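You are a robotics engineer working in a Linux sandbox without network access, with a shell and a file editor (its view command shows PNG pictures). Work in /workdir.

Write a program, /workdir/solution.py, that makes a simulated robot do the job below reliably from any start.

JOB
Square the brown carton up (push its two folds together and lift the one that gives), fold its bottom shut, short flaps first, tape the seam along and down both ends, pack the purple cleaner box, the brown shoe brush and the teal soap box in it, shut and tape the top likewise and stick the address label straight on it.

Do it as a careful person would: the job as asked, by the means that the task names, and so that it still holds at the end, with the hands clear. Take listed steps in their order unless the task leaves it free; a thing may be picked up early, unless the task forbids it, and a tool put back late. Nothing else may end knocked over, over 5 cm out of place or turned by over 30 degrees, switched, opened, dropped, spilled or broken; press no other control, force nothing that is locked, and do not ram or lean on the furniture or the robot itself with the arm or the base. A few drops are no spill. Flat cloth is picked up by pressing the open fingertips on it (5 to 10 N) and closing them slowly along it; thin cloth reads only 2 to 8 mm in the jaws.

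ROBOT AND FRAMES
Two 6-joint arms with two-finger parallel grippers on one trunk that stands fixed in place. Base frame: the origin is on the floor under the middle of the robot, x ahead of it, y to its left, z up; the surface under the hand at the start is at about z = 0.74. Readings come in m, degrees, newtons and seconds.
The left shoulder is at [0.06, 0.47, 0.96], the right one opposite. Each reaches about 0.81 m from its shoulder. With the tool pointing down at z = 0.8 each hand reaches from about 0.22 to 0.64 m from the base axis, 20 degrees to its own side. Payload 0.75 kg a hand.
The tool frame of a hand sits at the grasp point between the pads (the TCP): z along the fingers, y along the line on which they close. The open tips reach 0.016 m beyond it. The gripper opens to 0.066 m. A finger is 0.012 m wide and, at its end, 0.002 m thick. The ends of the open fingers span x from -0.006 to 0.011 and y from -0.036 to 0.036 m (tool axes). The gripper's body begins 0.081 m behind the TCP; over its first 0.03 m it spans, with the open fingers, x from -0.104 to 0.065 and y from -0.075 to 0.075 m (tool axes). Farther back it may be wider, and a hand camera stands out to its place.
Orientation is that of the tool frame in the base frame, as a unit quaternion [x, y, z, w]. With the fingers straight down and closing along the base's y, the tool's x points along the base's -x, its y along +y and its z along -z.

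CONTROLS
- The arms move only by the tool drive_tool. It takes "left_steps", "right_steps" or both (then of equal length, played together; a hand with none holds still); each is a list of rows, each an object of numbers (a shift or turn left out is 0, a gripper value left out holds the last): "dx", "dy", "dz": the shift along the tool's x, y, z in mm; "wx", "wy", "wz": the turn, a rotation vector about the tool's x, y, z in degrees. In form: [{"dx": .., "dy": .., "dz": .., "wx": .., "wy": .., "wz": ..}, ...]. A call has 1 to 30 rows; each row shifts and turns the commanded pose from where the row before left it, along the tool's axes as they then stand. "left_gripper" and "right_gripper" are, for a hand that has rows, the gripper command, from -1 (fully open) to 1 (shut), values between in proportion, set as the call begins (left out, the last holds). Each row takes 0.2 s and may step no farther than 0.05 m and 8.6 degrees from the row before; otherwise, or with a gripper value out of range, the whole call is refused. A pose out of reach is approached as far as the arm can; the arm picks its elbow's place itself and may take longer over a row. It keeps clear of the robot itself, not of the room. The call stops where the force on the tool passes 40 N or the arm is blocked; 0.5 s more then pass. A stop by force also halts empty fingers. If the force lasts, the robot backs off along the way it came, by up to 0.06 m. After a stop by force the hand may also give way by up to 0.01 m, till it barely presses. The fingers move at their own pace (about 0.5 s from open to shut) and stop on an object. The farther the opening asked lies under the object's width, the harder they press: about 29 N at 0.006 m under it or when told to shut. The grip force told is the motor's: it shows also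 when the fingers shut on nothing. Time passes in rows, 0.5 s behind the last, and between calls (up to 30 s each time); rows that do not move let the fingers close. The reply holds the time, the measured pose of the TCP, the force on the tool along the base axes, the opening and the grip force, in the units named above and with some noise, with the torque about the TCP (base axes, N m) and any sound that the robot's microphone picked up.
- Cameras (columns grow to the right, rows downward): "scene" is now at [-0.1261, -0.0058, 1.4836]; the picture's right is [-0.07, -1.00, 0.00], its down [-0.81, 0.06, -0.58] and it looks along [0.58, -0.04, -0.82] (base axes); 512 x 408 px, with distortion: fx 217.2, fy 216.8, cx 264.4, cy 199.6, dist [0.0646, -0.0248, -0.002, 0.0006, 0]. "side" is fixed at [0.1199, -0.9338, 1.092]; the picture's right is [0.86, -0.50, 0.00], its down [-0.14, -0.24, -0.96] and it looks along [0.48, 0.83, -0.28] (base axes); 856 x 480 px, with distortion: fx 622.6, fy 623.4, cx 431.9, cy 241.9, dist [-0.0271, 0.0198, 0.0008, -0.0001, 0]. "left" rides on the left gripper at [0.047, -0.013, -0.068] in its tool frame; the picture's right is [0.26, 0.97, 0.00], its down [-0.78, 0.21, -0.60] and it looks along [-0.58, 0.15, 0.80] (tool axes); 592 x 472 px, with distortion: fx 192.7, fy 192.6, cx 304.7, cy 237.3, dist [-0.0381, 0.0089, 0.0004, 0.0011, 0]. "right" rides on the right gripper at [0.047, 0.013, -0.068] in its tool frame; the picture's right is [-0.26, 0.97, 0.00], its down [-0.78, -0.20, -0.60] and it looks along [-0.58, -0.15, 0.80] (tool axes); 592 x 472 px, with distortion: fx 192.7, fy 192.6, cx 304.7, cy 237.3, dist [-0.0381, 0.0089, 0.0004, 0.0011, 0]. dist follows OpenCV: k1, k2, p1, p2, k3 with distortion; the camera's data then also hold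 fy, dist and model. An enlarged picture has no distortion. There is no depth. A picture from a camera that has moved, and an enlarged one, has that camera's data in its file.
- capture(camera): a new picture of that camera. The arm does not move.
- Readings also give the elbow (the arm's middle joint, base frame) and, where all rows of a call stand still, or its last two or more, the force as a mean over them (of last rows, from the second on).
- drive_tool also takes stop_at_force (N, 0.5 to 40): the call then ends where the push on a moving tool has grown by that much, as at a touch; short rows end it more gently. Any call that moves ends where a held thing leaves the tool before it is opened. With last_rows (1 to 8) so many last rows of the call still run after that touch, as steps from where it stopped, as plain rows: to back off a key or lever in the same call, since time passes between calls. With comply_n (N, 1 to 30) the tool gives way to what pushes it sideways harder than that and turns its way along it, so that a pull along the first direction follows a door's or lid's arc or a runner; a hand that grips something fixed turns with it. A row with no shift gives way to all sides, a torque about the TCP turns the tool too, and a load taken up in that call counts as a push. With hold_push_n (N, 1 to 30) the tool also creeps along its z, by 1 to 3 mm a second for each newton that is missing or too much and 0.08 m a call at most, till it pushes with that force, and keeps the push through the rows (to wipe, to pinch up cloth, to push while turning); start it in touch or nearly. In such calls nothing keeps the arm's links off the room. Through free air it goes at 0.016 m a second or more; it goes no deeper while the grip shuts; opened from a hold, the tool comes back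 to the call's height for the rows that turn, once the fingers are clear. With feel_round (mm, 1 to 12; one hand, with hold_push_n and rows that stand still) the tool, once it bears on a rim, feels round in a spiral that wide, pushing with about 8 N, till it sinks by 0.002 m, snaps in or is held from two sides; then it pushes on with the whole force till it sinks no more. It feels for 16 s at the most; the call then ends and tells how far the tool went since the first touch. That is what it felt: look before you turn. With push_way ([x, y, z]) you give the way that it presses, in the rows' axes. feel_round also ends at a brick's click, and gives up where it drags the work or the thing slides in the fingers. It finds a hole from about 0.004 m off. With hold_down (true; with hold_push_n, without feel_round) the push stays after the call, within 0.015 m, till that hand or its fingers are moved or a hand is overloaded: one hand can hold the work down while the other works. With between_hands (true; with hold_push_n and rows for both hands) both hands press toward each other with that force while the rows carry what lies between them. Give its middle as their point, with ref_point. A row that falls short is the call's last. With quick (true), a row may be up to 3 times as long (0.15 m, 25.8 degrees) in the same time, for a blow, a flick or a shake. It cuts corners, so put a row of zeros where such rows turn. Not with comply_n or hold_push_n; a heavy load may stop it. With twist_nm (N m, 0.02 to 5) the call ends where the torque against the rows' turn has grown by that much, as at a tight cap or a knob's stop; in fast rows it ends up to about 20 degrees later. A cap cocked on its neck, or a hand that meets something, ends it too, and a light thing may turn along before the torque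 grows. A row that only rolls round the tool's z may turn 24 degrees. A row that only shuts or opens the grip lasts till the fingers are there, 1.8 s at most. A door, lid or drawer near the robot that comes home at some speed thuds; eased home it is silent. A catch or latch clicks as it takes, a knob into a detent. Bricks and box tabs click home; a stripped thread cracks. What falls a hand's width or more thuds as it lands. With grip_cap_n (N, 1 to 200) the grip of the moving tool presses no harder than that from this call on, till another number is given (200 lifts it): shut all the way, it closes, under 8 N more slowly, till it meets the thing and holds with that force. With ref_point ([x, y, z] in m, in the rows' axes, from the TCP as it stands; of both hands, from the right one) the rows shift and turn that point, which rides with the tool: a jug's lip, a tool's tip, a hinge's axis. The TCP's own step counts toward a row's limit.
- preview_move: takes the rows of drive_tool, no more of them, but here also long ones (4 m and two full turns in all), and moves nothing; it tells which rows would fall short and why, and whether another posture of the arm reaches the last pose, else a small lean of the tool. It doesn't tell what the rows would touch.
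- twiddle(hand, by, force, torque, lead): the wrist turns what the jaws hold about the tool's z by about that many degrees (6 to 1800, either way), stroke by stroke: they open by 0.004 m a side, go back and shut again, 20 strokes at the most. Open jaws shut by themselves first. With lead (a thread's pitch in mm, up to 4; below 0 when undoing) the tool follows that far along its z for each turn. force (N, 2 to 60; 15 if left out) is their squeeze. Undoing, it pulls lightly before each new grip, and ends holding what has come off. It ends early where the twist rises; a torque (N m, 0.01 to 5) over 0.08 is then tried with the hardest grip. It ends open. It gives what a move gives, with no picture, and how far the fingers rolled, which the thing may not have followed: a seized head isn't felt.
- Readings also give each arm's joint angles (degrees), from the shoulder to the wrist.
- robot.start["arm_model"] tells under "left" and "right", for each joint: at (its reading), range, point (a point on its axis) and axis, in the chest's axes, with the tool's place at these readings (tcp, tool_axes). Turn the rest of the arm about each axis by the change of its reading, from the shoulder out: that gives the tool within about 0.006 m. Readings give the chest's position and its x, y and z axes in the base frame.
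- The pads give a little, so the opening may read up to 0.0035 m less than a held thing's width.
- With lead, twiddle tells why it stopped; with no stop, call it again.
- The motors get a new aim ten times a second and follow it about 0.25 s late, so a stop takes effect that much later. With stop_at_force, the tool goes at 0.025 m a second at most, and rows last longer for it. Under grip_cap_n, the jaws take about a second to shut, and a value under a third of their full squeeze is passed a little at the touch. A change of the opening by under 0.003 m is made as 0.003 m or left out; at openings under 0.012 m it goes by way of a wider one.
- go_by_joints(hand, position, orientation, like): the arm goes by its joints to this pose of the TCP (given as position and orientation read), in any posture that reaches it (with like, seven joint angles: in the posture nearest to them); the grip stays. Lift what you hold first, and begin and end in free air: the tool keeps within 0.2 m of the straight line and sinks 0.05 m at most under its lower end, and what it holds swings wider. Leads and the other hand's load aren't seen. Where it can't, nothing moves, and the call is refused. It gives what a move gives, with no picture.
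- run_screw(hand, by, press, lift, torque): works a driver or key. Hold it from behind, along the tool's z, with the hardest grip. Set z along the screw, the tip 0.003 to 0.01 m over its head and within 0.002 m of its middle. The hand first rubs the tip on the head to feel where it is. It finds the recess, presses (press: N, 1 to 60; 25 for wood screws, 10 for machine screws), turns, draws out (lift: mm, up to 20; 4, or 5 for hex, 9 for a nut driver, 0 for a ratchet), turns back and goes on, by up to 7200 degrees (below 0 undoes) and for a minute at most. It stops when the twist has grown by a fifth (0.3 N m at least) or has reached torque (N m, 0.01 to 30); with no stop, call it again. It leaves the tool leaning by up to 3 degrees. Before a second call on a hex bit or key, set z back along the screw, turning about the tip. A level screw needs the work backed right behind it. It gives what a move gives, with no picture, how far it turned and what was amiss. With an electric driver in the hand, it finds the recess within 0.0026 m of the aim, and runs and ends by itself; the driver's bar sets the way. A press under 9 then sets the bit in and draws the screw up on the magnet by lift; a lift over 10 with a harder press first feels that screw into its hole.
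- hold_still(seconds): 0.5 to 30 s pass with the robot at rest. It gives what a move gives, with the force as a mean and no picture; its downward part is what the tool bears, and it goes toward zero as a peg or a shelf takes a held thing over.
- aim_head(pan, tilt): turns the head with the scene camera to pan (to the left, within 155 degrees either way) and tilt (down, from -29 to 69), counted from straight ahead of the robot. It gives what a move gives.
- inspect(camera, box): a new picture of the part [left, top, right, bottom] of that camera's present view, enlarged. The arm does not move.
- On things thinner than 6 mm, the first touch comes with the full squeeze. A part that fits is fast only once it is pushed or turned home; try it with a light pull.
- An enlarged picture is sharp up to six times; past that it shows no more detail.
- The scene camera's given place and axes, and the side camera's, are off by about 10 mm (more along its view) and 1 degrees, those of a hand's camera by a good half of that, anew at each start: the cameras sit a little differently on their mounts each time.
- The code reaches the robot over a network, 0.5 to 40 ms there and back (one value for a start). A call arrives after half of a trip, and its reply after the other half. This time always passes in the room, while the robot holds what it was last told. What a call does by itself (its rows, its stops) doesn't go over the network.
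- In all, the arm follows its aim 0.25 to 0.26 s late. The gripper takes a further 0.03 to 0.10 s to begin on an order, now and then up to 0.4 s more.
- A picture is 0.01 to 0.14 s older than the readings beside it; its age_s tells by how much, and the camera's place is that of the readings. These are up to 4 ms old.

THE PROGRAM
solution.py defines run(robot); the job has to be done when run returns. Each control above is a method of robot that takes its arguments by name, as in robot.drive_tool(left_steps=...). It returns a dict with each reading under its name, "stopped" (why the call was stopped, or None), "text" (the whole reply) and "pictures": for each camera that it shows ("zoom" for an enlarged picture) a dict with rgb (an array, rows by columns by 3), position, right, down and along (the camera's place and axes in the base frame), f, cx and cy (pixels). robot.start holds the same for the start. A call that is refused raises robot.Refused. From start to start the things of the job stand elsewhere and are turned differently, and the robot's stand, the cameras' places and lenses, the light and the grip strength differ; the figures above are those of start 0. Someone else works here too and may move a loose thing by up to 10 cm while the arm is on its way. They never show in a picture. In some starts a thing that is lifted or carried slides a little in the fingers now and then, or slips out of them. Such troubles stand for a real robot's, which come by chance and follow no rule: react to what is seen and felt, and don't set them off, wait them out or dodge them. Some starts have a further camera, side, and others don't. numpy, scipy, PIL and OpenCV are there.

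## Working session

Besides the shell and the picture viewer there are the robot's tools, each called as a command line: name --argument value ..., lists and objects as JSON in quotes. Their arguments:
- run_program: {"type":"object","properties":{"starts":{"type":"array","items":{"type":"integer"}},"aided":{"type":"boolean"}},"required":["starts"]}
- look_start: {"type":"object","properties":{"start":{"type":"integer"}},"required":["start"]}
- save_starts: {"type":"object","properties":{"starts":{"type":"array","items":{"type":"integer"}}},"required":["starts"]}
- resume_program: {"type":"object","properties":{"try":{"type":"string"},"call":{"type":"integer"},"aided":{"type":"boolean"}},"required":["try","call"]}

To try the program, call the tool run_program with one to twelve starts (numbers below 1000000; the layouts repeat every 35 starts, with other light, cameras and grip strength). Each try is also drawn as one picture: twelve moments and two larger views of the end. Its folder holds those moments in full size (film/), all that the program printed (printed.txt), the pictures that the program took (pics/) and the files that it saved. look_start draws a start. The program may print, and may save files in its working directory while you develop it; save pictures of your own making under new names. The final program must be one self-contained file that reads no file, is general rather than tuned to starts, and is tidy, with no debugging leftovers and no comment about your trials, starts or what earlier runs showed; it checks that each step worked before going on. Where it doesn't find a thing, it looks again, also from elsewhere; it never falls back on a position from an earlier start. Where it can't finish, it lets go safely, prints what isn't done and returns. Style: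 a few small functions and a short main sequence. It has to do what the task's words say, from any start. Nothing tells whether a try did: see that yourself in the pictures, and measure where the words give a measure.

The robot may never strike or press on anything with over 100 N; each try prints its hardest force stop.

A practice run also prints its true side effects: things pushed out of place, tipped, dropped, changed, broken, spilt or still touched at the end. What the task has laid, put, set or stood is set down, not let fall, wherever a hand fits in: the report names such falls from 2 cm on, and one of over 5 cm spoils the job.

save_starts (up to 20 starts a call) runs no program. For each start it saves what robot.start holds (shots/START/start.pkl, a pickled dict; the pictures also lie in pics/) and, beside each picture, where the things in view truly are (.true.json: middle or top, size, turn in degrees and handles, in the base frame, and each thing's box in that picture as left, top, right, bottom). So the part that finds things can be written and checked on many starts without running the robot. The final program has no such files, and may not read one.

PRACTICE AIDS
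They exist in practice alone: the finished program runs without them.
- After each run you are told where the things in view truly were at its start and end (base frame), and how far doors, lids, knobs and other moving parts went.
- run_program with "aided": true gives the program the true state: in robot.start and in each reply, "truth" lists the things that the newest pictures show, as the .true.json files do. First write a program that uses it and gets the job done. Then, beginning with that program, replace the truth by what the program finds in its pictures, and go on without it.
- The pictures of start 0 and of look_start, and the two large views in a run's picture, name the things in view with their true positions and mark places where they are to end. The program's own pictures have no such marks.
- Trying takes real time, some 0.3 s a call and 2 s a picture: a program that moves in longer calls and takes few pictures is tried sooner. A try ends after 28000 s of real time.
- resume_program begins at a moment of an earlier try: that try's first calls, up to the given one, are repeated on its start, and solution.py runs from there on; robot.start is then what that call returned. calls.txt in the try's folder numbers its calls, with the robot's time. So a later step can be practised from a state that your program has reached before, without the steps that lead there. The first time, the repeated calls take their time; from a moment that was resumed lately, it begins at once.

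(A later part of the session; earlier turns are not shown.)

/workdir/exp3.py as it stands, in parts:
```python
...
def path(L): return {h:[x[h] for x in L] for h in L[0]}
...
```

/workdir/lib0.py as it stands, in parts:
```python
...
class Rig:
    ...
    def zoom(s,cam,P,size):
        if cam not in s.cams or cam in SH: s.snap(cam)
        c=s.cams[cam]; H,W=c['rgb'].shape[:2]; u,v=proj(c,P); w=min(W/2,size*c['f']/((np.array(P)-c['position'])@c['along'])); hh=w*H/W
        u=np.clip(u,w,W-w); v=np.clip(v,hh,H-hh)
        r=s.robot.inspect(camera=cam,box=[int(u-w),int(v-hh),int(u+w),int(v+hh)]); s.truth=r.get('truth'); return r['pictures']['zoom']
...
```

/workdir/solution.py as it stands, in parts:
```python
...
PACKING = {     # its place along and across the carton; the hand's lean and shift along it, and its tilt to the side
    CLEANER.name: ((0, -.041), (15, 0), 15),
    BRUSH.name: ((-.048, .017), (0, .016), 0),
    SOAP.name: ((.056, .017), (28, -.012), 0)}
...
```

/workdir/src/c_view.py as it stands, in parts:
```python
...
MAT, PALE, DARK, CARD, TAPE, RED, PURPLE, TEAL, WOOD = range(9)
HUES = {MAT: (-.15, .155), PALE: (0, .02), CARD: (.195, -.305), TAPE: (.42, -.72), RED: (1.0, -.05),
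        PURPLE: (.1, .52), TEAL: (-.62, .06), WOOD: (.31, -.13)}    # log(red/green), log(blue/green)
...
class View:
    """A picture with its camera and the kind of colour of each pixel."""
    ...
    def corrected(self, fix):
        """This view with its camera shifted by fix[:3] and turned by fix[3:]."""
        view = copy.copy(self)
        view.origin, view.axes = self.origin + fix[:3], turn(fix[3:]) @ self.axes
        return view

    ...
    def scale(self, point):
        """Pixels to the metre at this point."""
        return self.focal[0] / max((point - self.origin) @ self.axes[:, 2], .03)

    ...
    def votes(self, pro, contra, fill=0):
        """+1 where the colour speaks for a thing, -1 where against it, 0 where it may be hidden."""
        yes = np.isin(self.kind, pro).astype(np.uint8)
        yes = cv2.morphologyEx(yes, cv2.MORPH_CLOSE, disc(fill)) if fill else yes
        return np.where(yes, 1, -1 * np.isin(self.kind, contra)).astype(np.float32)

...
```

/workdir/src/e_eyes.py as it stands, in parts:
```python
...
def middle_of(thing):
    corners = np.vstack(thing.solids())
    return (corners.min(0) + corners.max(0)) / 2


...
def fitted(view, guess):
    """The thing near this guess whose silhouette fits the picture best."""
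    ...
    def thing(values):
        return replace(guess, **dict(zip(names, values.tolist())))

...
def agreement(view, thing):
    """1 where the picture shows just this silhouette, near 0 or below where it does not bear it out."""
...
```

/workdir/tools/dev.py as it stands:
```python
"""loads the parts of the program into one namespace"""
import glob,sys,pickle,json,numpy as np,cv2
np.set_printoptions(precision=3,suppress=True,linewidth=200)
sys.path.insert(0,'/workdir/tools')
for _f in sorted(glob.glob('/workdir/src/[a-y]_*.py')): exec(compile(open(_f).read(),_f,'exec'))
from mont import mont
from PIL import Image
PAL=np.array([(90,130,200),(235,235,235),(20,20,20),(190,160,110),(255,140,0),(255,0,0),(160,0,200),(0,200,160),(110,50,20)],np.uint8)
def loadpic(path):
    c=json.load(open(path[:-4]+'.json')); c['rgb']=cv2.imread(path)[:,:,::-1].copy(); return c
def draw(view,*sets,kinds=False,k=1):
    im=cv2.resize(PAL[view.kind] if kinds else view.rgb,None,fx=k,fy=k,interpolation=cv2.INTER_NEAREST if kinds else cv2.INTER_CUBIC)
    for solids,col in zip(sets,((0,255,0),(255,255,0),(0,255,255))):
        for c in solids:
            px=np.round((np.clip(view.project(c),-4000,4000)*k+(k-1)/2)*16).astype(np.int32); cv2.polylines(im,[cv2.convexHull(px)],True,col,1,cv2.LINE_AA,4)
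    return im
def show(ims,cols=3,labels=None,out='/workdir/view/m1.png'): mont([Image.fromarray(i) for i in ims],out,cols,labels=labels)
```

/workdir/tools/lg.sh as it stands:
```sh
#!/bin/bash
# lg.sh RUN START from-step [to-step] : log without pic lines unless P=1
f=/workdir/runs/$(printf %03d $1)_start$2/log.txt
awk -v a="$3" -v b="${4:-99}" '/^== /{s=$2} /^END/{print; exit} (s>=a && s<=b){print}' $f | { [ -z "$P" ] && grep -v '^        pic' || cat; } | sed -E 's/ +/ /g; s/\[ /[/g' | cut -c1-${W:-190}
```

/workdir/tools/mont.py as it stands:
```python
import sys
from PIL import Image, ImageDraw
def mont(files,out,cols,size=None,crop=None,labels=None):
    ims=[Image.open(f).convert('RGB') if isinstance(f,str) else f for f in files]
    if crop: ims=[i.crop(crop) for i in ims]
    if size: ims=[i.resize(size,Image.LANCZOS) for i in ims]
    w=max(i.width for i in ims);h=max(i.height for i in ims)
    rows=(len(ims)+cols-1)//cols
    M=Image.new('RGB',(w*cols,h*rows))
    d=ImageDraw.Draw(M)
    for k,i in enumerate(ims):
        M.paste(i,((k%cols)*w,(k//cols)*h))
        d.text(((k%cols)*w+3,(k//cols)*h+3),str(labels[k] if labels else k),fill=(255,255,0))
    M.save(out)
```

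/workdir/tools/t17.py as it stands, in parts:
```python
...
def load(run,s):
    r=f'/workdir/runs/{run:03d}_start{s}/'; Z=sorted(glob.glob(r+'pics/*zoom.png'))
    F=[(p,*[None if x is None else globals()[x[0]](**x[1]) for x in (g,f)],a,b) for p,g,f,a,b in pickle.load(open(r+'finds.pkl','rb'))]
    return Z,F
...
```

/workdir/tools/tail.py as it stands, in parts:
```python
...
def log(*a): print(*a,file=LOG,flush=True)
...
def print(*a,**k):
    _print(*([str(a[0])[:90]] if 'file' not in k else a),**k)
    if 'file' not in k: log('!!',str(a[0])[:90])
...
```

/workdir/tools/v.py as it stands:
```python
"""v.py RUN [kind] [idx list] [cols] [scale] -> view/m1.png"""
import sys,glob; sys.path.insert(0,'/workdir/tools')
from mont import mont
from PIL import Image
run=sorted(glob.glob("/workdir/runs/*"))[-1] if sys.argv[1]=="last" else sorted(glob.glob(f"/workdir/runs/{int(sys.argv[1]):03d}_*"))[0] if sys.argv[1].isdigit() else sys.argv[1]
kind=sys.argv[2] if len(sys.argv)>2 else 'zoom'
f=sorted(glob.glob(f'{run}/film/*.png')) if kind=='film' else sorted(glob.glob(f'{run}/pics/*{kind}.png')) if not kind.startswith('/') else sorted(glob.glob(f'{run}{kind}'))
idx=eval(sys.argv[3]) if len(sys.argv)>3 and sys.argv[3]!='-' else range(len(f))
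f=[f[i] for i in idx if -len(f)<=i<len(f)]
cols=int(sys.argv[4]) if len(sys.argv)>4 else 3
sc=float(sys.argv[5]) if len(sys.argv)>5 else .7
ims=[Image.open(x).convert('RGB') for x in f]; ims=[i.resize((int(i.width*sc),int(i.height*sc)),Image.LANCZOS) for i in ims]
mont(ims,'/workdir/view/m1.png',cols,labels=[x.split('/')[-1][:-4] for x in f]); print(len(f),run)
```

```bash
cd /workdir/tools; for s in 2 4 7; do echo START $s; W=170 ./lg.sh 81 $s 6 6 | grep -E 'TRUE|heard|bare|tape:8|!!' | cut -c1-150; done; cat t17.py
```

```text
START 2
 line pic67 [40 -30 125] -2 > [40 -31 125] -2 TRUE[32 -32 124] -2 lean-1
 line pic68 [42 -23 73] -3 > [42 -21 73] -1 TRUE[39 -19 72] 0 lean1
 231 314.7 tack:4 d20 R[2 -2 22] w22 F14 heard: rip, rip 
 232 317.1 tack:5 d8 R[0 0 0] w22 F21 heard: snap 
 find pic69 tape:8 carton (0.344 -0.026 -12) err[-6 -1 0] | c[0.35 -0.025 0.861] yaw-12.5 uz-0.00 vz-1.00 th90 bb91 bt4 fb91 lb95 rb96 0.1s
 line pic70 [157 -7 49] -2 > [157 -11 50] -2 TRUE[147 -10 52] -2 lean1
 243 327.5 far_end:3 d11 R[8 -6 0] w23 F15 heard: rip, rip 
 line pic72 [102 6 29] 0 > [102 1 29] 0 TRUE[95 0 31] 0 lean1
 252 336.0 seam:5 d7 R[5 1 15] w22 F20 heard: rip 
 line pic73 [98 3 7] 2 > [98 2 7] 2 TRUE[87 -4 11] 0 lean-3
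 254 338.3 seam:5 d8 R[2 1 17] w22 F16 heard: rip 
 line pic74 [51 -2 8] 2 > [51 -3 8] 1 TRUE[41 -9 11] 0 lean-1
 256 340.5 seam:5 d8 R[2 2 17] w22 F14 heard: rip 
 line pic75 [0 2 8] 2 > [0 2 8] 2 TRUE[-9 -5 11] 1 lean-1
 258 342.8 seam:5 d8 R[1 2 17] w22 F14 heard: rip 
 line pic76 [-51 1 9] 2 > [-51 -4 8] 1 TRUE[-62 -7 11] 1 lean-2
 260 345.0 seam:5 d8 R[-2 3 12] w22 F9 heard: rip 
 line pic77 [-107 -3 4] 1 > [-107 -3 4] 1 TRUE[-118 -4 6] 2 lean-3
 line pic78 [-113 9 29] 1 > [-113 3 29] 0 TRUE[-119 -3 25] 0 lean65
 271 361.2 near_end:3 d7 R[-11 0 4] w22 F20 heard: rip 
 273 365.1 tear_off:2 d7 R[0 -3 1] w22 F12 heard: snap 
 bare pic80 set()
START 4
 line pic65 [27 23 128] 15 > [27 34 131] 19 TRUE[36 41 124] 20 lean-3
 line pic66 [52 -2 68] 3 > [52 -9 68] 0 TRUE[51 -14 63] 1 lean2
 line pic67 [37 -40 133] -5 > [37 -36 133] -5 TRUE[41 -41 124] -5 lean-2
 line pic68 [40 -17 71] 1 > [40 -16 71] 0 TRUE[46 -23 63] 0 lean1
 220 303.2 tack:4 d20 R[3 -1 28] w22 F18 heard: rip 
 221 305.3 tack:5 d8 R[2 1 0] w22 F26 heard: rip 
 find pic69 tape:8 carton (0.363 -0.070 -21) err[-1 -3 0] | c[0.363 -0.068 0.861] yaw-22.6 uz-0.00 vz-1.00 th88 bb91 bt10 fb53 lb96 rb98 0.1s
 line pic70 [151 -42 62] -11 > [151 -17 57] -5 TRUE[156 -15 51] -4 lean1
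 230 314.1 far_end:3 d11 R[5 -5 -3] w22 F13 heard: rip 
 line pic72 [108 -21 30] -5 > [108 3 28] 0 TRUE[113 3 21] 1 lean4
 line pic73 [88 5 16] 3 > [88 4 16] 2 TRUE[92 1 10] 3 lean-1
 line pic74 [41 0 14] 3 > [41 -2 14] 3 TRUE[43 -2 10] 4 lean-2
 243 326.6 seam:5 d8 R[-3 2 24] w22 F17 heard: snap 
 line pic75 [-8 0 15] 3 > [-8 2 15] 3 TRUE[-8 -2 10] 4 lean-2
 line pic76 [-56 1 15] 3 > [-56 1 14] 3 TRUE[-54 -2 9] 4 lean-1
 line pic77 [-103 -1 15] 3 > [-103 0 15] 4 TRUE[-100 1 10] 5 lean-0
 line pic78 [-121 -1 19] 1 > [-121 2 19] 2 TRUE[-112 2 21] 4 lean64
 bare pic80 {'seam', 'near end'}
 line pic81 [99 0 30] 0 > [99 4 30] 0 TRUE[103 3 23] 0 lean1
 271 358.1 seam:5 d7 R[-2 -1 28] w21 F19 heard: rip 
 line pic82 [99 3 18] 3 > [99 3 18] 3 TRUE[103 -3 11] 2 lean1
 273 360.3 seam:5 d8 R[-1 -2 28] w21 F18 heard: rip 
 line pic83 [53 0 18] 3 > [53 0 18] 3 TRUE[57 -5 11] 3 lean2
 275 362.5 seam:5 d8 R[-1 -2 28] w21 F18 heard: rip 
 line pic84 [2 1 18] 4 > [2 1 18] 4 TRUE[3 -7 11] 3 lean1
 277 364.6 seam:5 d8 R[1 -2 27] w21 F14 heard: rip, rip 
 line pic85 [-47 1 18] 4 > [-47 0 17] 3 TRUE[-42 -10 10] 2 lean2
 279 366.8 seam:5 d8 R[0 -2 27] w21 F18 heard: rip, rip 
 line pic86 [-99 0 18] 4 > [-99 0 18] 4 TRUE[-93 -9 10] 3 lean1
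 line pic87 [-115 -15 29] -3 > [-115 -16 29] -3 TRUE[-104 -14 32] 0 lean68
 289 379.2 near_end:3 d8 R[-22 6 8] w23 F26 heard: rip 
 290 380.9 near_end:4 d6 R[0 0 4] w21 F15 heard: rip 
 291 382.8 tear_off:2 d7 R[-1 -3 3] w21 F13 heard: snap 
 bare pic89 set()
START 7
 line pic67 [40 36 124] 16 > [40 30 122] 16 TRUE[38 35 125] 16 lean-3
 line pic68 [51 -7 69] 1 > [51 -9 69] 1 TRUE[41 -10 71] 1 lean-1
 215 303.7 tack:4 d20 R[-1 -2 18] w22 F17 heard: rip 
 216 305.8 tack:5 d8 R[0 -1 2] w22 F29 heard: snap 
 find pic69 tape:8 carton (0.356 -0.055 -17) err[0 1 0] | c[0.357 -0.056 0.861] yaw-18.8 uz0.00 vz-1.00 th88 bb90 bt5 fb79 lb96 0.1s
 line pic70 [148 -4 63] -1 > [148 -9 63] -3 TRUE[141 -5 61] -3 lean3
 224 314.3 far_end:3 d11 R[9 -9 -3] w23 F23 heard: rip, rip 
 line pic72 [105 9 26] 1 > [105 7 26] 2 TRUE[99 9 26] 2 lean-0
 232 321.8 seam:5 d7 R[-1 -1 22] w22 F23 heard: rip 
 line pic73 [99 1 13] 2 > [99 1 13] 2 TRUE[90 2 16] 2 lean-2
 234 324.1 seam:5 d8 R[0 -3 22] w22 F20 heard: rip 
 line pic74 [52 0 12] 2 > [52 0 12] 2 TRUE[41 -1 16] 2 lean-2
 236 326.3 seam:5 d8 R[0 -2 20] w22 F18 heard: rip 
 line pic75 [0 0 11] 2 > [0 -8 10] 0 TRUE[-13 -8 16] 0 lean-4
 238 328.5 seam:5 d8 R[1 -3 19] w22 F16 heard: rip 
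 line pic76 [-48 -1 10] 2 > [-48 -5 10] 1 TRUE[-62 -9 15] 0 lean-4
 240 330.8 seam:5 d8 R[-4 -2 12] w22 F6 heard: rip 
 line pic77 [-107 -4 4] 1 > [-107 -6 4] 1 TRUE[-120 -11 9] 0 lean-5
 line pic78 [-124 -11 19] -3 > [-124 -11 19] -2 TRUE[-123 -14 16] 0 lean63
 250 343.1 near_end:3 d7 R[-13 5 1] w23 F22 heard: rip 
 252 346.8 tear_off:2 d7 R[0 0 0] w23 F11 heard: snap 
 bare pic80 set()
from dev import *
def load(run,s):
    r=f'/workdir/runs/{run:03d}_start{s}/'; Z=sorted(glob.glob(r+'pics/*zoom.png'))
    F=[(p,*[None if x is None else globals()[x[0]](**x[1]) for x in (g,f)],a,b) for p,g,f,a,b in pickle.load(open(r+'finds.pkl','rb'))]
    return Z,F
if __name__=='__main__':
  ims=[]
  for s,n in ((5,95),(7,112),(7,95)):
    Z,F=load(81,s); p,g,f,fix,white=next(x for x in F if x[0]==n)
    v=View(loadpic(Z[p-1 if f is None else p-2]),white).corrected(fix); t=fitted(v,g); print(white,v.white,t.x,t.y,agreement(v,t))
    for dz in (g.size[2],):
        pts=np.array([t.at(a,b,TABLE+dz) for a in (-.025,0,.025) for b in (-.015,.016)]); print(v.sample(v.hue,pts),v.sample(v.light,pts))
    ims.append(draw(v,t.solids(),kinds=True))
  show(ims)
```

```bash
cd /workdir/tools; ls /workdir/runs/081_start1/ /workdir/runs/081_start1/pics | head -20; W=170 ./lg.sh 81 1 6 6 | sed -n '76,200p' | grep -E 'TRUE|heard|bare|find|!!' | cut -c1-170
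```

```text
/workdir/runs/081_start1/:
calls.txt
data.pkl
film
film.png
finds.pkl
lines.pkl
log.txt
pics
printed.txt
solution.py
states.pkl

/workdir/runs/081_start1/pics:
000_left.json
000_left.png
000_right.json
000_right.png
000_scene.json
000_scene.png
 find pic77 tape:18 carton (0.362 -0.078 -21) err[2 -2 0] | c[0.36 -0.076 0.861] yaw-21.9 uz0.00 vz-1.00 th89 bb91 bt9 fb42 lb96 rb102 0.1s
 bare pic78 {'seam', 'near end'}
 line pic79 [109 -4 23] -1 > [109 5 23] 2 TRUE[116 5 18] 2 lean4
 line pic80 [100 1 13] 3 > [100 1 13] 3 TRUE[108 -5 10] 2 lean3
 line pic81 [58 -2 13] 2 > [58 -2 13] 2 TRUE[68 -5 9] 3 lean5
 line pic82 [7 1 13] 3 > [7 0 13] 2 TRUE[18 -5 9] 2 lean5
 line pic83 [-43 2 14] 3 > [-43 -2 14] 2 TRUE[-32 -4 9] 3 lean5
 line pic84 [-94 -1 13] 3 > [-94 -1 13] 3 TRUE[-82 -4 9] 3 lean5
 line pic85 [-102 6 41] 2 > [-102 5 41] 2 TRUE[-100 -3 39] 2 lean70
 find pic86 tape:18 carton (0.362 -0.078 -21) err[2 -2 0] | c[0.361 -0.076 0.861] yaw-21.9 uz0.00 vz-1.00 th89 bb91 bt10 fb42 lb99 rb103 0.1s
 bare pic87 {'seam', 'near end'}
 line pic88 [110 -3 26] -1 > [110 -4 26] -1 TRUE[116 -6 25] -1 lean4
 line pic89 [92 1 11] 2 > [92 1 11] 2 TRUE[102 -1 10] 3 lean3
 line pic90 [49 1 12] 3 > [49 1 12] 3 TRUE[58 -4 9] 2 lean3
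 line pic91 [-4 1 12] 3 > [-4 1 12] 3 TRUE[6 -5 10] 3 lean3
 line pic92 [-54 1 12] 3 > [-54 -2 12] 3 TRUE[-44 -5 9] 3 lean2
 line pic93 [-104 -1 12] 3 > [-104 -1 12] 3 TRUE[-95 -6 9] 3 lean2
 line pic94 [-116 -4 23] -1 > [-116 -6 23] -1 TRUE[-112 -10 23] -0 lean65
 find pic95 tape:18 carton (0.367 -0.077 -20) err[2 -1 0] | c[0.365 -0.076 0.861] yaw-21.5 uz-0.00 vz-1.00 th90 bb91 bt10 fb42 lb101 rb98 0.1s
 bare pic96 {'seam', 'near end'}
 line pic97 [99 -4 30] -1 > [99 0 30] -1 TRUE[108 1 27] -1 lean1
 323 422.1 seam:5 d7 R[-3 -2 23] w22 F17 heard: rip 
 line pic98 [98 0 13] 2 > [98 0 13] 2 TRUE[106 -1 11] 2 lean2
 325 424.4 seam:5 d8 R[-1 -3 24] w22 F12 heard: rip 
 line pic99 [54 0 14] 3 > [54 0 14] 3 TRUE[60 -2 11] 3 lean3
 327 426.8 seam:5 d8 R[-1 -4 24] w22 F16 heard: rip, rip 
 line pic100 [5 0 14] 3 > [5 0 14] 3 TRUE[12 -4 11] 3 lean3
 329 429.0 seam:5 d8 R[-1 -4 24] w22 F16 heard: rip, rip 
 line pic101 [-46 2 14] 3 > [-46 2 14] 3 TRUE[-40 -4 11] 3 lean2
 331 431.2 seam:5 d8 R[0 -4 24] w22 F16 heard: rip 
 line pic102 [-96 1 14] 3 > [-96 1 14] 3 TRUE[-89 -6 11] 3 lean2
 333 433.0 seam:9 d5 R[-1 -2 -5] w22 F17 heard: rip 
 line pic103 [-109 -6 32] -1 > [-109 -7 32] -1 TRUE[-103 -10 35] 0 lean69
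 341 444.0 near_end:3 d9 R[-24 6 9] w25 F26 heard: rip, rip 
 343 448.6 tear_off:2 d7 R[-1 -3 4] w22 F13 heard: snap 
 find pic104 tape:18 carton (0.366 -0.077 -20) err[1 -1 0] | c[0.365 -0.076 0.861] yaw-21.5 uz-0.00 vz-1.00 th90 bb91 bt10 fb91 lb101 rb99 0.1s
 bare pic105 set()
```

```bash
cd /workdir/tools; for s in 1 2 4; do echo START $s; W=170 ./lg.sh 81 $s 13 13 | grep -E 'TRUE|heard|bare|tape:8|!!' | cut -c1-150; done
```

```text
START 1
 line pic148 [45 -23 123] -2 > [45 -27 123] -3 TRUE[37 -28 122] -3 lean-3
 line pic149 [44 -16 73] 1 > [44 -17 73] 0 TRUE[38 -21 72] -1 lean-2
 531 736.3 tack:4 d20 R[3 0 21] w22 F14 heard: rip, rip 
 532 738.4 tack:5 d8 R[1 -2 -2] w22 F20 heard: snap 
 find pic150 tape:8 carton (0.343 -0.068 -19) err[-1 1 0] | c[0.344 -0.069 0.787] yaw-20.7 uz-0.00 vz1.00 th90 bb90 bt90 ft90 lb90 lt90 rb90 rt90 0.1s
 line pic151 [148 -11 56] -3 > [148 -12 56] -3 TRUE[142 -13 56] -4 lean-3
 540 746.7 far_end:3 d11 R[7 -9 1] w23 F14 heard: rip, rip 
 line pic153 [105 8 29] 3 > [105 6 29] 2 TRUE[99 6 25] 2 lean1
 549 755.2 seam:5 d7 R[4 2 20] w22 F21 heard: rip 
 line pic154 [100 8 11] 3 > [100 -1 10] -0 TRUE[88 -3 10] -0 lean-3
 551 757.4 seam:5 d8 R[-1 0 20] w22 F15 heard: rip 
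 line pic155 [49 -4 10] 2 > [49 -9 10] 1 TRUE[38 -9 12] 1 lean-3
 553 759.6 seam:5 d8 R[0 0 20] w22 F14 heard: rip, rip 
 line pic156 [1 0 10] 2 > [1 -3 10] 1 TRUE[-12 -4 11] 2 lean-3
 555 761.8 seam:5 d8 R[0 -1 19] w22 F13 heard: rip, rip 
 line pic157 [-49 0 10] 2 > [-49 0 10] 2 TRUE[-62 -2 11] 3 lean-3
 557 764.2 seam:5 d8 R[-3 -1 14] w22 F6 heard: rip 
 line pic158 [-105 -4 5] 2 > [-105 -4 5] 2 TRUE[-116 -7 7] 2 lean-4
 line pic159 [-123 -11 21] -4 > [-123 -7 21] -1 TRUE[-122 -9 19] 1 lean63
 566 775.9 near_end:3 d7 R[-12 5 3] w23 F21 heard: rip 
 568 779.8 tear_off:2 d7 R[0 -1 0] w23 F11 heard: snap 
 bare pic161 set()
START 2
 line pic124 [41 -37 126] -6 > [41 -40 126] -6 TRUE[33 -42 127] -6 lean-1
 line pic125 [45 -16 69] -1 > [45 -19 69] -1 TRUE[33 -21 69] -1 lean-1
 458 650.4 tack:4 d20 R[7 -1 20] w22 F13 heard: rip, rip 
 459 652.5 tack:5 d8 R[0 -2 1] w22 F12 heard: snap 
 find pic126 tape:8 carton (0.337 -0.084 -12) err[-2 0 0] | c[0.339 -0.083 0.787] yaw-13.4 uz-0.00 vz1.00 th90 bb90 bt90 fb90 ft90 lb90 lt90 rt90 0.1s
 line pic127 [154 -3 54] -1 > [154 -10 55] -2 TRUE[148 -5 56] -2 lean-0
 470 662.9 far_end:3 d11 R[7 -4 2] w22 F15 heard: rip, rip 
 line pic129 [98 2 32] -1 > [98 1 32] -0 TRUE[95 5 30] 0 lean1
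 479 671.3 seam:5 d7 R[2 -2 20] w22 F13 heard: rip 
 line pic130 [101 2 11] 2 > [101 1 11] 2 TRUE[96 0 11] 1 lean0
 481 673.5 seam:5 d8 R[1 -3 21] w22 F13 heard: rip, rip 
 line pic131 [54 -2 12] 2 > [54 -6 11] 1 TRUE[48 -4 11] 2 lean1
 483 675.8 seam:5 d8 R[3 -2 22] w22 F12 heard: rip 
 line pic132 [6 1 12] 2 > [6 1 12] 2 TRUE[1 2 12] 3 lean1
 485 678.0 seam:5 d8 R[3 -4 22] w22 F13 heard: rip 
 line pic133 [-45 1 12] 3 > [-45 1 12] 3 TRUE[-51 1 12] 3 lean0
 487 680.2 seam:5 d8 R[3 -5 21] w22 F11 heard: rip, rip 
 line pic134 [-95 0 12] 3 > [-95 0 12] 3 TRUE[-103 -1 13] 4 lean-0
 line pic135 [-108 -3 33] -1 > [-109 -6 33] -1 TRUE[-112 -4 33] 1 lean67
 498 697.4 near_end:3 d7 R[-11 2 5] w22 F19 heard: rip 
 500 701.0 tear_off:2 d7 R[-1 -1 1] w22 F13 heard: snap 
 bare pic137 {'near end'}
 line pic138 [-107 2 35] 0 > [-107 -3 35] 0 TRUE[-115 -3 33] 1 lean68
 513 721.8 near_end:3 d8 R[-11 5 9] w22 F20 heard: rip 
 515 725.5 tear_off:2 d7 R[-2 -3 1] w22 F13 heard: snap 
 bare pic140 {'near end'}
 line pic141 [-112 32 42] 8 > [-110 21 42] 5 TRUE[-118 23 39] 6 lean68
 527 745.4 near_end:3 d8 R[-11 2 4] w23 F18 heard: rip 
 529 749.3 tear_off:2 d7 R[-2 -3 -3] w22 F13 heard: snap 
 bare pic143 set()
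START 4
 line pic130 [44 -35 122] -6 > [44 -15 120] -1 TRUE[43 -15 119] -1 lean-0
 line pic131 [45 -37 75] -5 > [45 -16 73] -0 TRUE[46 -16 72] 0 lean1
 445 629.9 tack:4 d20 R[4 -1 21] w22 F13 heard: rip, rip 
 446 632.0 tack:5 d8 R[-1 -2 1] w22 F12 heard: snap 
 find pic132 tape:8 carton (0.343 -0.062 -16) err[-4 1 0] | c[0.346 -0.063 0.787] yaw-16.7 uz-0.00 vz1.00 th89 bb90 bt90 ft90 lb90 lt90 rb90 rt90 0.1s
 line pic133 [147 -29 59] -7 > [147 -11 57] -3 TRUE[149 -6 56] -2 lean1
 456 641.3 far_end:3 d11 R[6 -7 -2] w22 F15 heard: rip, rip 
 line pic135 [98 -23 28] -6 > [98 13 24] 3 TRUE[106 11 26] 3 lean2
 464 648.7 seam:5 d7 R[3 0 18] w22 F9 heard: rip 
 line pic136 [102 0 8] 2 > [102 -1 8] 1 TRUE[106 -2 12] 1 lean2
 466 651.1 seam:5 d8 R[2 0 17] w22 F12 heard: rip 
 line pic137 [53 0 8] 2 > [53 0 8] 2 TRUE[59 -4 11] 1 lean2
 468 653.2 seam:5 d8 R[2 0 17] w22 F14 heard: rip, rip 
 line pic138 [3 2 8] 2 > [3 1 8] 2 TRUE[10 -2 11] 1 lean2
 470 655.4 seam:5 d8 R[2 0 17] w22 F13 heard: rip, rip 
 line pic139 [-46 -1 7] 2 > [-46 -3 7] 1 TRUE[-40 -2 12] 2 lean2
 472 657.6 seam:5 d8 R[2 0 16] w22 F13 heard: rip, rip 
 line pic140 [-98 0 7] 2 > [-98 0 7] 2 TRUE[-92 -1 11] 2 lean1
 line pic141 [-117 3 34] 3 > [-117 9 34] 3 TRUE[-113 16 38] 6 lean66
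 483 674.2 near_end:3 d7 R[-18 5 8] w22 F22 heard: rip 
 485 677.8 tear_off:2 d7 R[-1 -1 0] w22 F13 heard: snap 
 bare pic143 set()
```

```bash
cd /workdir/tools; python v.py /workdir/runs/081_start2 zoom "[137,140,143]" 3 1; cat dev.py
```

```text
3 /workdir/runs/081_start2
"""loads the parts of the program into one namespace"""
import glob,sys,pickle,json,numpy as np,cv2
np.set_printoptions(precision=3,suppress=True,linewidth=200)
sys.path.insert(0,'/workdir/tools')
for _f in sorted(glob.glob('/workdir/src/[a-y]_*.py')): exec(compile(open(_f).read(),_f,'exec'))
from mont import mont
from PIL import Image
PAL=np.array([(90,130,200),(235,235,235),(20,20,20),(190,160,110),(255,140,0),(255,0,0),(160,0,200),(0,200,160),(110,50,20)],np.uint8)
def loadpic(path):
    c=json.load(open(path[:-4]+'.json')); c['rgb']=cv2.imread(path)[:,:,::-1].copy(); return c
def draw(view,*sets,kinds=False,k=1):
    im=cv2.resize(PAL[view.kind] if kinds else view.rgb,None,fx=k,fy=k,interpolation=cv2.INTER_NEAREST if kinds else cv2.INTER_CUBIC)
    for solids,col in zip(sets,((0,255,0),(255,255,0),(0,255,255))):
        for c in solids:
            px=np.round((np.clip(view.project(c),-4000,4000)*k+(k-1)/2)*16).astype(np.int32); cv2.polylines(im,[cv2.convexHull(px)],True,col,1,cv2.LINE_AA,4)
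    return im
def show(ims,cols=3,labels=None,out='/workdir/view/m1.png'): mont([Image.fromarray(i) for i in ims],out,cols,labels=labels)
```

View /workdir/view/m1.png

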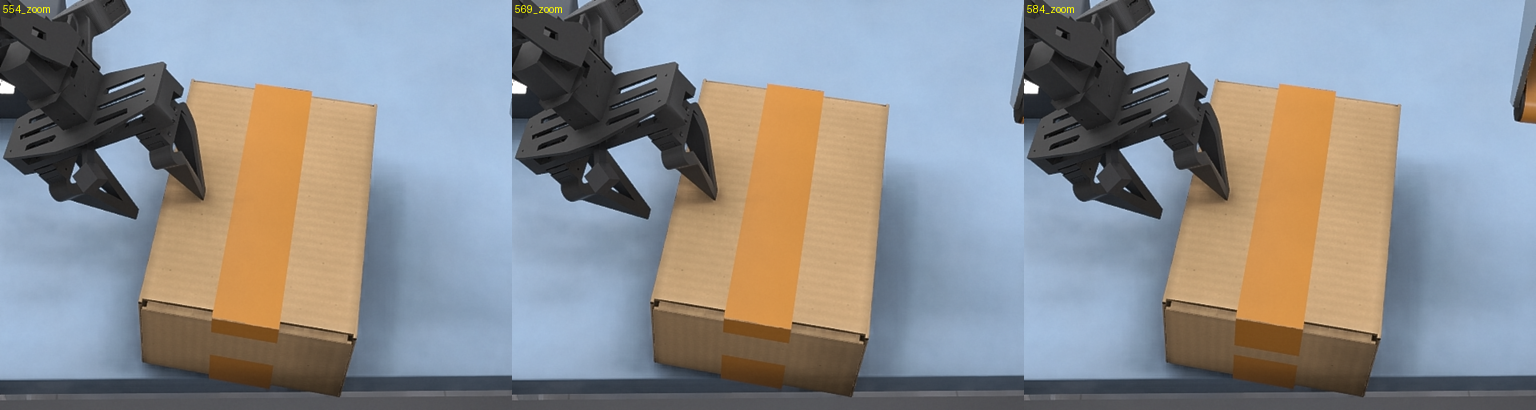

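```bash
cd /workdir/tools; cat > t18.py <<'E'
from dev import *
import re
ims=[];lab=[]
for run,s in [(81,1),(81,2),(81,4),(81,7)]:
    r=f'/workdir/runs/{run:03d}_start{s}/'; Z=sorted(glob.glob(r+'pics/*zoom.png'))
    for m in re.finditer(r'bare pic(\d+) set\(\)',open(r+'log.txt').read()):
        ims.append(loadpic(Z[int(m.group(1))-1+1])['rgb'][200:,60:440] if 0 else loadpic(Z[int(m.group(1))])['rgb'][200:,60:440]); lab.append(f'{s} {m.group(1)}')
show(ims,4,lab)
E
python t18.py
```

```text
(no output)
```

View /workdir/view/m1.png

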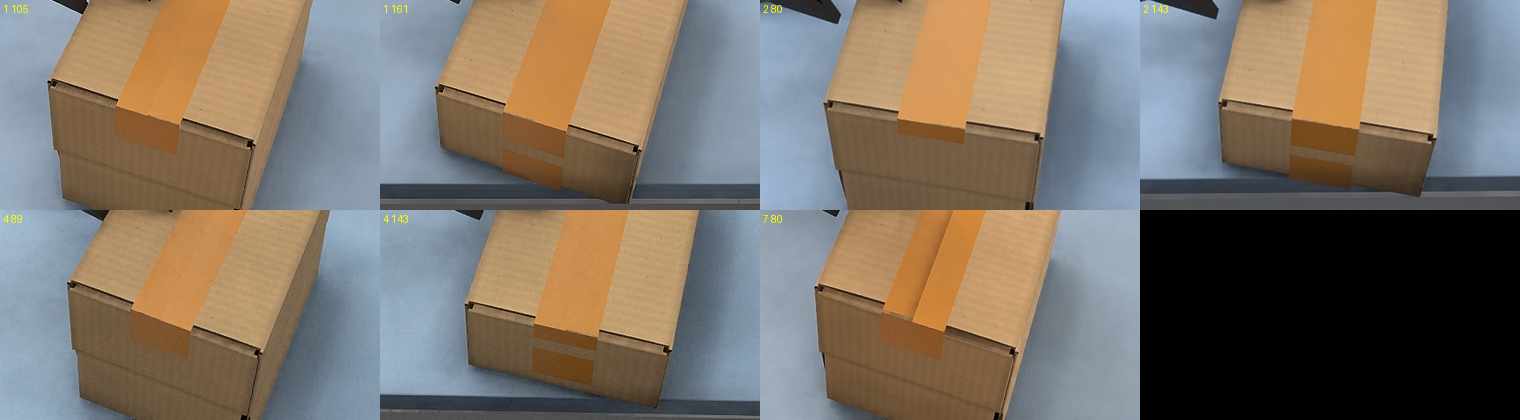

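```bash
cd /workdir/runs; grep -H -E 'stopped|out of reach|left the tool' 08*/log.txt 079*/log.txt 078*/log.txt | grep -v '!!' | sed -E 's/ +/ /g; s/\[ /[/g; s/\/log.txt//' | cut -c1-200; cd ../tools; ./lg.sh 81 2 9 11 | grep -B6 -A8 'stopped' | cut -c1-170 | head -40
```

```text
081_start1: 399 538.1 take_good:17 d7 L[-1 -2 -38] w0 F1 stopped in row 6 (left hand): the held thing left the tool
081_start1: 454 602.6 take_good:17 d7 L[-1 -2 -58] w0 F3 stopped in row 5 (left hand): the held thing left the tool
081_start2: 326 451.9 take_good:14 d4 L[10 0 29] w60 F3 stopped in row 4 (left hand): at 40 N
081_start6: 154 199.2 stand_up:21 d3 L[7 8 2] w40 F4 R[-5 8 2] w40 F20 out of reach, approached as far as the arm can: row 1 (row 1: the arm can't take that pose from this posture; short by 0.0 m and 
081_start6: 232 315.9 far_end:3 d10 R[19 -9 -34] w22 F18 heard: rip stopped in row 9 (right hand): at 40 N
081_start6: 234 321.4 lay_gun_down:4 d30 R[113 113 -23] w22 F4 heard: snap stopped in row 24 (right hand): at 40 N
079_start13: 545 665.7 seam:5 d8 R[69 -31 5] w27 F2 stopped in row 3 (right hand): the arm was blocked
078_start13: 525 654.7 shut_top:7 d7 R[8 10 47] w65 F4 stopped in row 7 (right hand): at 40 N
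078_start5: 163 217.7 stand_up:10 d6 L[-19 3 20] w40 F5 R[-28 0 25] w40 F6 out of reach, approached as far as the arm can: row 3 (row 3: the arm would meet the robot's body; short by 0.007 m and 0.0 d
078_start6: 149 195.5 stand_up:18 d3 L[5 9 6] w40 F10 R[-6 9 4] w40 F28 out of reach, approached as far as the arm can: row 1 (row 1: the arm can't take that pose from this posture; short by 0.0 m and
== 9 pack after call 320 t=443.5 real 505
 321 447.3 take_good:8 d15 L[-3 1 -4] w60 F6 
 find pic93 take_good:8 cleaner box (0.483 0.275 1) err[-6 -6] 1 z0.761 tilt0 0.2s
 323 448.6 take_good:13 d3 L[-2 -2 -2] w60 F6 
 324 449.4 take_good:13 d1 L[-2 -1 -4] w60 F15 
 325 450.1 take_good:13 d1 L[-2 1 -2] w60 F8 
 326 451.9 take_good:14 d4 L[10 0 29] w60 F3 stopped in row 4 (left hand): at 40 N
!! pack: stopped in row 4 (left hand): the force on the tool passed its limit at 40 N (the re
 327 453.0 let_go:11 d3 L[0 -1 0] w66 F2 R[-3 -5 -1] w0 F2 
 328 454.4 let_go:11 d4 L[-1 0 -1] w66 F13 R[0 -3 -4] w0 F9 
 329 456.1 let_go:11 d6 L[1 4 -6] w66 F8 R[1 -2 -2] w0 F10 
 330 457.3 let_go:11 g0 L[-194 3 3] w66 F12 
 331 458.2 let_go:11 g0 R[-18 34 -2] w0 F10 
 332 460.4 take_good:8 d8 L[-3 1 -2] w60 F12 
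 find pic94 take_good:8 cleaner box (0.438 0.298 0) err[-5 -6] 0 z0.761 tilt0 0.2s
 334 461.8 take_good:8 d3 L[3 1 2] w60 F13 
```

```bash
cd /workdir/tools; ./lg.sh 81 6 3 3 | cut -c1-170; grep -n -E '^ ?1(3[5-9]|4[0-9]|5[0-9]|6[0-9]).*' ../runs/081_start6/calls.txt | head -0; head -3 ../runs/081_start6/calls.txt | cut -c1-300
```

```text
== 3 stand_up after call 141 t=178.0 real 193
 142 179.5 stand_up:9 d4 L[-1 1 1] w0 F7 R[0 0 -1] w66 F8 
 143 184.0 stand_up:10 d20 L[-1 -1 -1] w40 F3 R[0 1 0] w40 F12 
 find pic56 stand_up:10 carton (0.450 -0.082 -86) shear91 err[1 3 0] | c[0.449 -0.084 0.819] yaw-86.9 uz0.00 vz0.00 th92 0.1s
 145 185.6 stand_up:11 d5 L[0 2 -1] w40 F5 R[0 -1 -1] w40 F5 
 146 186.3 stand_up:11 d1 L[1 2 -2] w40 F13 
 147 187.0 stand_up:11 d1 L[-1 -1 0] w40 F12 R[-2 -2 -3] w40 F10 
 148 188.8 stand_up:12 d6 L[-1 -1 0] w40 F10 R[0 1 0] w40 F10 
 149 190.1 stand_up:13 d3 L[4 1 1] w4 F15 R[5 -4 -1] w4 F13 
 150 193.7 stand_up:17 d15 L[3 7 0] w3 F27 R[2 -6 -2] w3 F28 
 151 194.4 stand_up:17 d1 L[3 6 -1] w3 F28 R[3 -5 -1] w3 F32 
 152 195.2 stand_up:17 d1 L[4 3 -2] w4 F14 R[3 -4 -4] w4 F15 
 153 197.0 stand_up:20 d6 L[3 2 2] w4 F25 R[4 -4 -1] w4 F26 
 154 199.2 stand_up:21 d3 L[7 8 2] w40 F4 R[-5 8 2] w40 F20 out of reach, approached as far as the arm can: row 1 (row 1: the arm can't take that pose from this posture; 
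!! stand_up: a pose is out of reach
 155 200.5 let_go:11 d3 L[0 0 0] w66 F6 R[0 1 1] w66 F17 
 156 202.0 let_go:11 d4 L[-13 -18 13] w66 F7 R[-2 1 12] w66 F11 
 157 203.0 let_go:11 d2 L[-14 -18 9] w66 F5 R[-3 1 11] w66 F7 
 158 205.1 let_go:11 g0 L[-144 165 -1] w66 F12 
 159 207.3 let_go:11 g0 R[-145 -243 1] w66 F12 
END 280 397.7 c[0.45 -0.062 0.861] yaw-18.6 uz-0.00 vz-1.00 th87 bb54 fb53 lb96 rb96
1 1.3 s aim_head
2 1.3 s capture
3 1.4 s capture
```

```bash
cd /workdir/tools; cat > t19.py <<'E'
from t17 import *
import os
D=[]
for r in sorted(glob.glob('/workdir/runs/0[78]*_start*')):
    run,s=int(r.split('/')[-1][:3]),int(r.split('start')[1])
    if run<71 or not os.path.exists(r+'/finds.pkl') or 'state from' in open(r+'/log.txt').read()[:200]: continue
    try: Z,F=load(run,s)
    except Exception as e: continue
    for p,g,f,fix,white in F:
        if g.name in PACKING and p<len(Z): D.append((run,s,p,Z[p if f else p-1],g,f,fix,white))
def ev(tag):
    A={}
    for run,s,p,z,g,f,fix,white in D:
        v=View(loadpic(z),white).corrected(fix); t=fitted(v,f or g); A.setdefault(g.name,[]).append((round(agreement(v,t),2),run,s,p,f is not None))
    print(tag)
    for k,a in A.items(): print(' ',k,len(a),'median',np.median([x[0] for x in a]),[x[:4] if x[4] else x for x in sorted(a)[:7]])
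if __name__=='__main__':
    ev('old')
    HUES[PURPLE]=(.06,.36); HUES[TEAL]=(-.45,.05); ev('hues')
    import dev
    def vf(view, thing):
        contra = [kind for kind in thing.background if kind not in thing.colours]
        return view.votes(thing.colours, contra, .007 * view.scale(middle_of(thing)))
    dev.votes_for=vf; ev('hues+fill')
E
python t19.py
```

```text
old
  cleaner box 77 median 0.83 [(-1.0, 71, 5, 41), (-1.0, 71, 5, 46), (-1.0, 71, 5, 49), (-1.0, 71, 22, 41), (-1.0, 71, 22, 46), (-1.0, 71, 22, 49), (-1.0, 73, 1, 42)]
  shoe brush 69 median 0.97 [(-1.0, 71, 5, 74), (-1.0, 71, 5, 77), (-1.0, 71, 22, 74), (-1.0, 71, 22, 77), (-1.0, 73, 1, 43), (-1.0, 73, 5, 73), (-1.0, 73, 5, 76)]
  soap box 81 median 0.88 [(-1.0, 71, 5, 101), (-1.0, 71, 5, 104), (-1.0, 73, 1, 44), (-1.0, 73, 5, 101), (-1.0, 73, 5, 104), (-1.0, 73, 10, 97), (-1.0, 73, 10, 100)]
hues
  cleaner box 77 median 0.9 [(-1.0, 71, 5, 41), (-1.0, 71, 5, 46), (-1.0, 71, 5, 49), (-1.0, 71, 22, 41), (-1.0, 71, 22, 46), (-1.0, 71, 22, 49), (-1.0, 73, 1, 42)]
  shoe brush 69 median 0.97 [(-1.0, 71, 5, 74), (-1.0, 71, 5, 77), (-1.0, 71, 22, 74), (-1.0, 71, 22, 77), (-1.0, 73, 1, 43), (-1.0, 73, 5, 73), (-1.0, 73, 5, 76)]
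  soap box 81 median 0.93 [(-1.0, 71, 5, 101), (-1.0, 71, 5, 104), (-1.0, 73, 1, 44), (-1.0, 73, 5, 101), (-1.0, 73, 5, 104), (-1.0, 73, 10, 97), (-1.0, 73, 10, 100)]
hues+fill
  cleaner box 77 median 0.9 [(-1.0, 71, 5, 41), (-1.0, 71, 5, 46), (-1.0, 71, 5, 49), (-1.0, 71, 22, 41), (-1.0, 71, 22, 46), (-1.0, 71, 22, 49), (-1.0, 73, 1, 42)]
  shoe brush 69 median 0.96 [(-1.0, 71, 5, 74), (-1.0, 71, 5, 77), (-1.0, 71, 22, 74), (-1.0, 71, 22, 77), (-1.0, 73, 1, 43), (-1.0, 73, 5, 73), (-1.0, 73, 5, 76)]
  soap box 81 median 0.93 [(-1.0, 71, 5, 101), (-1.0, 71, 5, 104), (-1.0, 73, 1, 44), (-1.0, 73, 5, 101), (-1.0, 73, 5, 104), (-1.0, 73, 10, 97), (-1.0, 73, 10, 100)]
```

```bash
cd /workdir/tools; sed -i 's/if run<71/if run<78/' t19.py; python t19.py; ls ../shots | tr '\n' ' '; ls ../shots/3 ../shots/3/pics; head -c 600 ../shots/3/pics/000_scene.true.json
```

```text
old
  cleaner box 50 median 0.855 [(np.float64(-0.51), 81, 7, 95), (np.float64(-0.5), 81, 5, 99, False), (np.float64(-0.44), 81, 5, 95, False), (np.float64(-0.41), 81, 5, 97, False), (np.float64(0.49), 81, 2, 94), (np.float64(0.5), 81, 2, 95), (np.float64(0.53), 78, 13, 27)]
  shoe brush 44 median 0.97 [(-1.0, 78, 22, 134, False), (-1.0, 78, 22, 136, False), (np.float64(0.63), 78, 13, 143), (np.float64(0.66), 81, 7, 102), (np.float64(0.81), 78, 13, 142), (np.float64(0.84), 81, 2, 102), (np.float64(0.9), 78, 6, 23)]
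  soap box 57 median 0.89 [(-1.0, 78, 13, 152, False), (np.float64(0.12), 81, 7, 112, False), (np.float64(0.62), 81, 4, 116), (np.float64(0.69), 81, 7, 110), (np.float64(0.7), 81, 7, 109), (np.float64(0.7), 81, 7, 113), (np.float64(0.71), 81, 1, 133)]
hues
  cleaner box 50 median 0.91 [(np.float64(0.63), 78, 13, 27), (np.float64(0.63), 78, 13, 28), (np.float64(0.65), 78, 13, 22), (np.float64(0.82), 81, 4, 102), (np.float64(0.86), 78, 22, 124), (np.float64(0.86), 81, 2, 93), (np.float64(0.87), 81, 1, 118)]
  shoe brush 44 median 0.97 [(-1.0, 78, 22, 134, False), (-1.0, 78, 22, 136, False), (np.float64(0.63), 78, 13, 143), (np.float64(0.66), 81, 7, 102), (np.float64(0.81), 78, 13, 142), (np.float64(0.84), 81, 2, 102), (np.float64(0.9), 78, 6, 23)]
  soap box 57 median 0.93 [(-1.0, 78, 13, 152, False), (np.float64(0.7), 81, 4, 116), (np.float64(0.77), 81, 7, 110), (np.float64(0.77), 81, 7, 112, False), (np.float64(0.78), 81, 1, 134), (np.float64(0.78), 81, 7, 109), (np.float64(0.78), 81, 7, 113)]
hues+fill
  cleaner box 50 median 0.91 [(np.float64(0.63), 78, 13, 27), (np.float64(0.63), 78, 13, 28), (np.float64(0.66), 78, 13, 22), (np.float64(0.82), 81, 4, 102), (np.float64(0.86), 78, 22, 124), (np.float64(0.86), 81, 2, 93), (np.float64(0.87), 81, 1, 118)]
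  shoe brush 44 median 0.965 [(-1.0, 78, 22, 134, False), (-1.0, 78, 22, 136, False), (np.float64(0.66), 81, 7, 102), (np.float64(0.82), 81, 2, 102), (np.float64(0.89), 78, 6, 23), (np.float64(0.89), 78, 6, 34), (np.float64(0.89), 78, 6, 35)]
  soap box 57 median 0.93 [(-1.0, 78, 13, 152, False), (np.float64(0.7), 81, 4, 116), (np.float64(0.77), 81, 7, 110), (np.float64(0.77), 81, 7, 112, False), (np.float64(0.78), 81, 1, 134), (np.float64(0.78), 81, 7, 109), (np.float64(0.78), 81, 7, 113)]
0 1 10 11 12 13 14 15 16 17 18 19 2 20 21 22 23 24 25 26 27 28 29 3 30 31 32 33 34 4 5 6 7 8 9 ../shots/3:
pics
start.pkl

../shots/3/pics:
000_left.json
000_left.png
000_left.true.json
000_right.json
000_right.png
000_right.true.json
000_scene.json
000_scene.png
000_scene.true.json
000_side.json
000_side.png
000_side.true.json
{"time_s": 0.0, "things": [{"name": "brown carton", "centre": [0.418, -0.168, 0.742], "size": [0.22, 0.091, 0.004], "yaw": -69.0, "tilt": 0, "foot_top_z": [0.74, 0.743]}, {"name": "purple cleaner box", "centre": [0.286, 0.036, 0.761], "size": [0.135, 0.042, 0.042], "yaw": -91.0, "tilt": 0, "foot_top_z": [0.74, 0.782], "box": [227, 209, 262, 227]}, {"name": "brown carton inside", "top": [0.381, -0.182, 0.818], "size": [0.208, 0.138], "yaw": -69.0}, {"name": "brown shoe brush", "centre": [0.378, 0.028, 0.756], "size": [0.104, 0.04, 0.033], "yaw": -91.0, "tilt": 0, "foot_top_z": [0.74, 0.773], "b
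```

save_starts --starts '[1000,1001,1002,1003,1004,1005,1006,1007,1008,1009,1010,1011,1012,1013,1014,1015,1016,1017,1018,1019]'

```text
shots/1000: start.pkl, pics/000_scene.true.json, pics/000_right.true.json, pics/000_left.true.json, pics/000_side.true.json
shots/1001: start.pkl, pics/000_scene.true.json, pics/000_right.true.json, pics/000_left.true.json, pics/000_side.true.json
shots/1002: start.pkl, pics/000_scene.true.json, pics/000_right.true.json, pics/000_left.true.json, pics/000_side.true.json
shots/1003: start.pkl, pics/000_scene.true.json, pics/000_right.true.json, pics/000_left.true.json, pics/000_side.true.json
shots/1004: start.pkl, pics/000_scene.true.json, pics/000_right.true.json, pics/000_left.true.json, pics/000_side.true.json
shots/1005: start.pkl, pics/000_scene.true.json, pics/000_right.true.json, pics/000_left.true.json, pics/000_side.true.json
shots/1006: start.pkl, pics/000_scene.true.json, pics/000_right.true.json, pics/000_left.true.json, pics/000_side.true.json
shots/1007: start.pkl, pics/000_scene.true.json, pics/000_right.true.json, pics/000_left.true.json, pics/000_side.true.json
shots/1008: start.pkl, pics/000_scene.true.json, pics/000_right.true.json, pics/000_left.true.json, pics/000_side.true.json
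shots/1009: start.pkl, pics/000_scene.true.json, pics/000_right.true.json, pics/000_left.true.json, pics/000_side.true.json
shots/1010: start.pkl, pics/000_scene.true.json, pics/000_right.true.json, pics/000_left.true.json, pics/000_side.true.json
shots/1011: start.pkl, pics/000_scene.true.json, pics/000_right.true.json, pics/000_left.true.json, pics/000_side.true.json
shots/1012: start.pkl, pics/000_scene.true.json, pics/000_right.true.json, pics/000_left.true.json, pics/000_side.true.json
shots/1013: start.pkl, pics/000_scene.true.json, pics/000_right.true.json, pics/000_left.true.json, pics/000_side.true.json
shots/1014: start.pkl, pics/000_scene.true.json, pics/000_right.true.json, pics/000_left.true.json, pics/000_side.true.json
shots/1015: start.pkl, pics/000_scene.true.json, pics/000_right.true.json, pics/000_left.true.json, pics/000_side.true.json
shots/1016: start.pkl, pics/000_scene.true.json, pics/000_right.true.json, pics/000_left.true.json, pics/000_side.true.json
shots/1017: start.pkl, pics/000_scene.true.json, pics/000_right.true.json, pics/000_left.true.json, pics/000_side.true.json
shots/1018: start.pkl, pics/000_scene.true.json, pics/000_right.true.json, pics/000_left.true.json, pics/000_side.true.json
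shots/1019: start.pkl, pics/000_scene.true.json, pics/000_right.true.json, pics/000_left.true.json, pics/000_side.true.json
```

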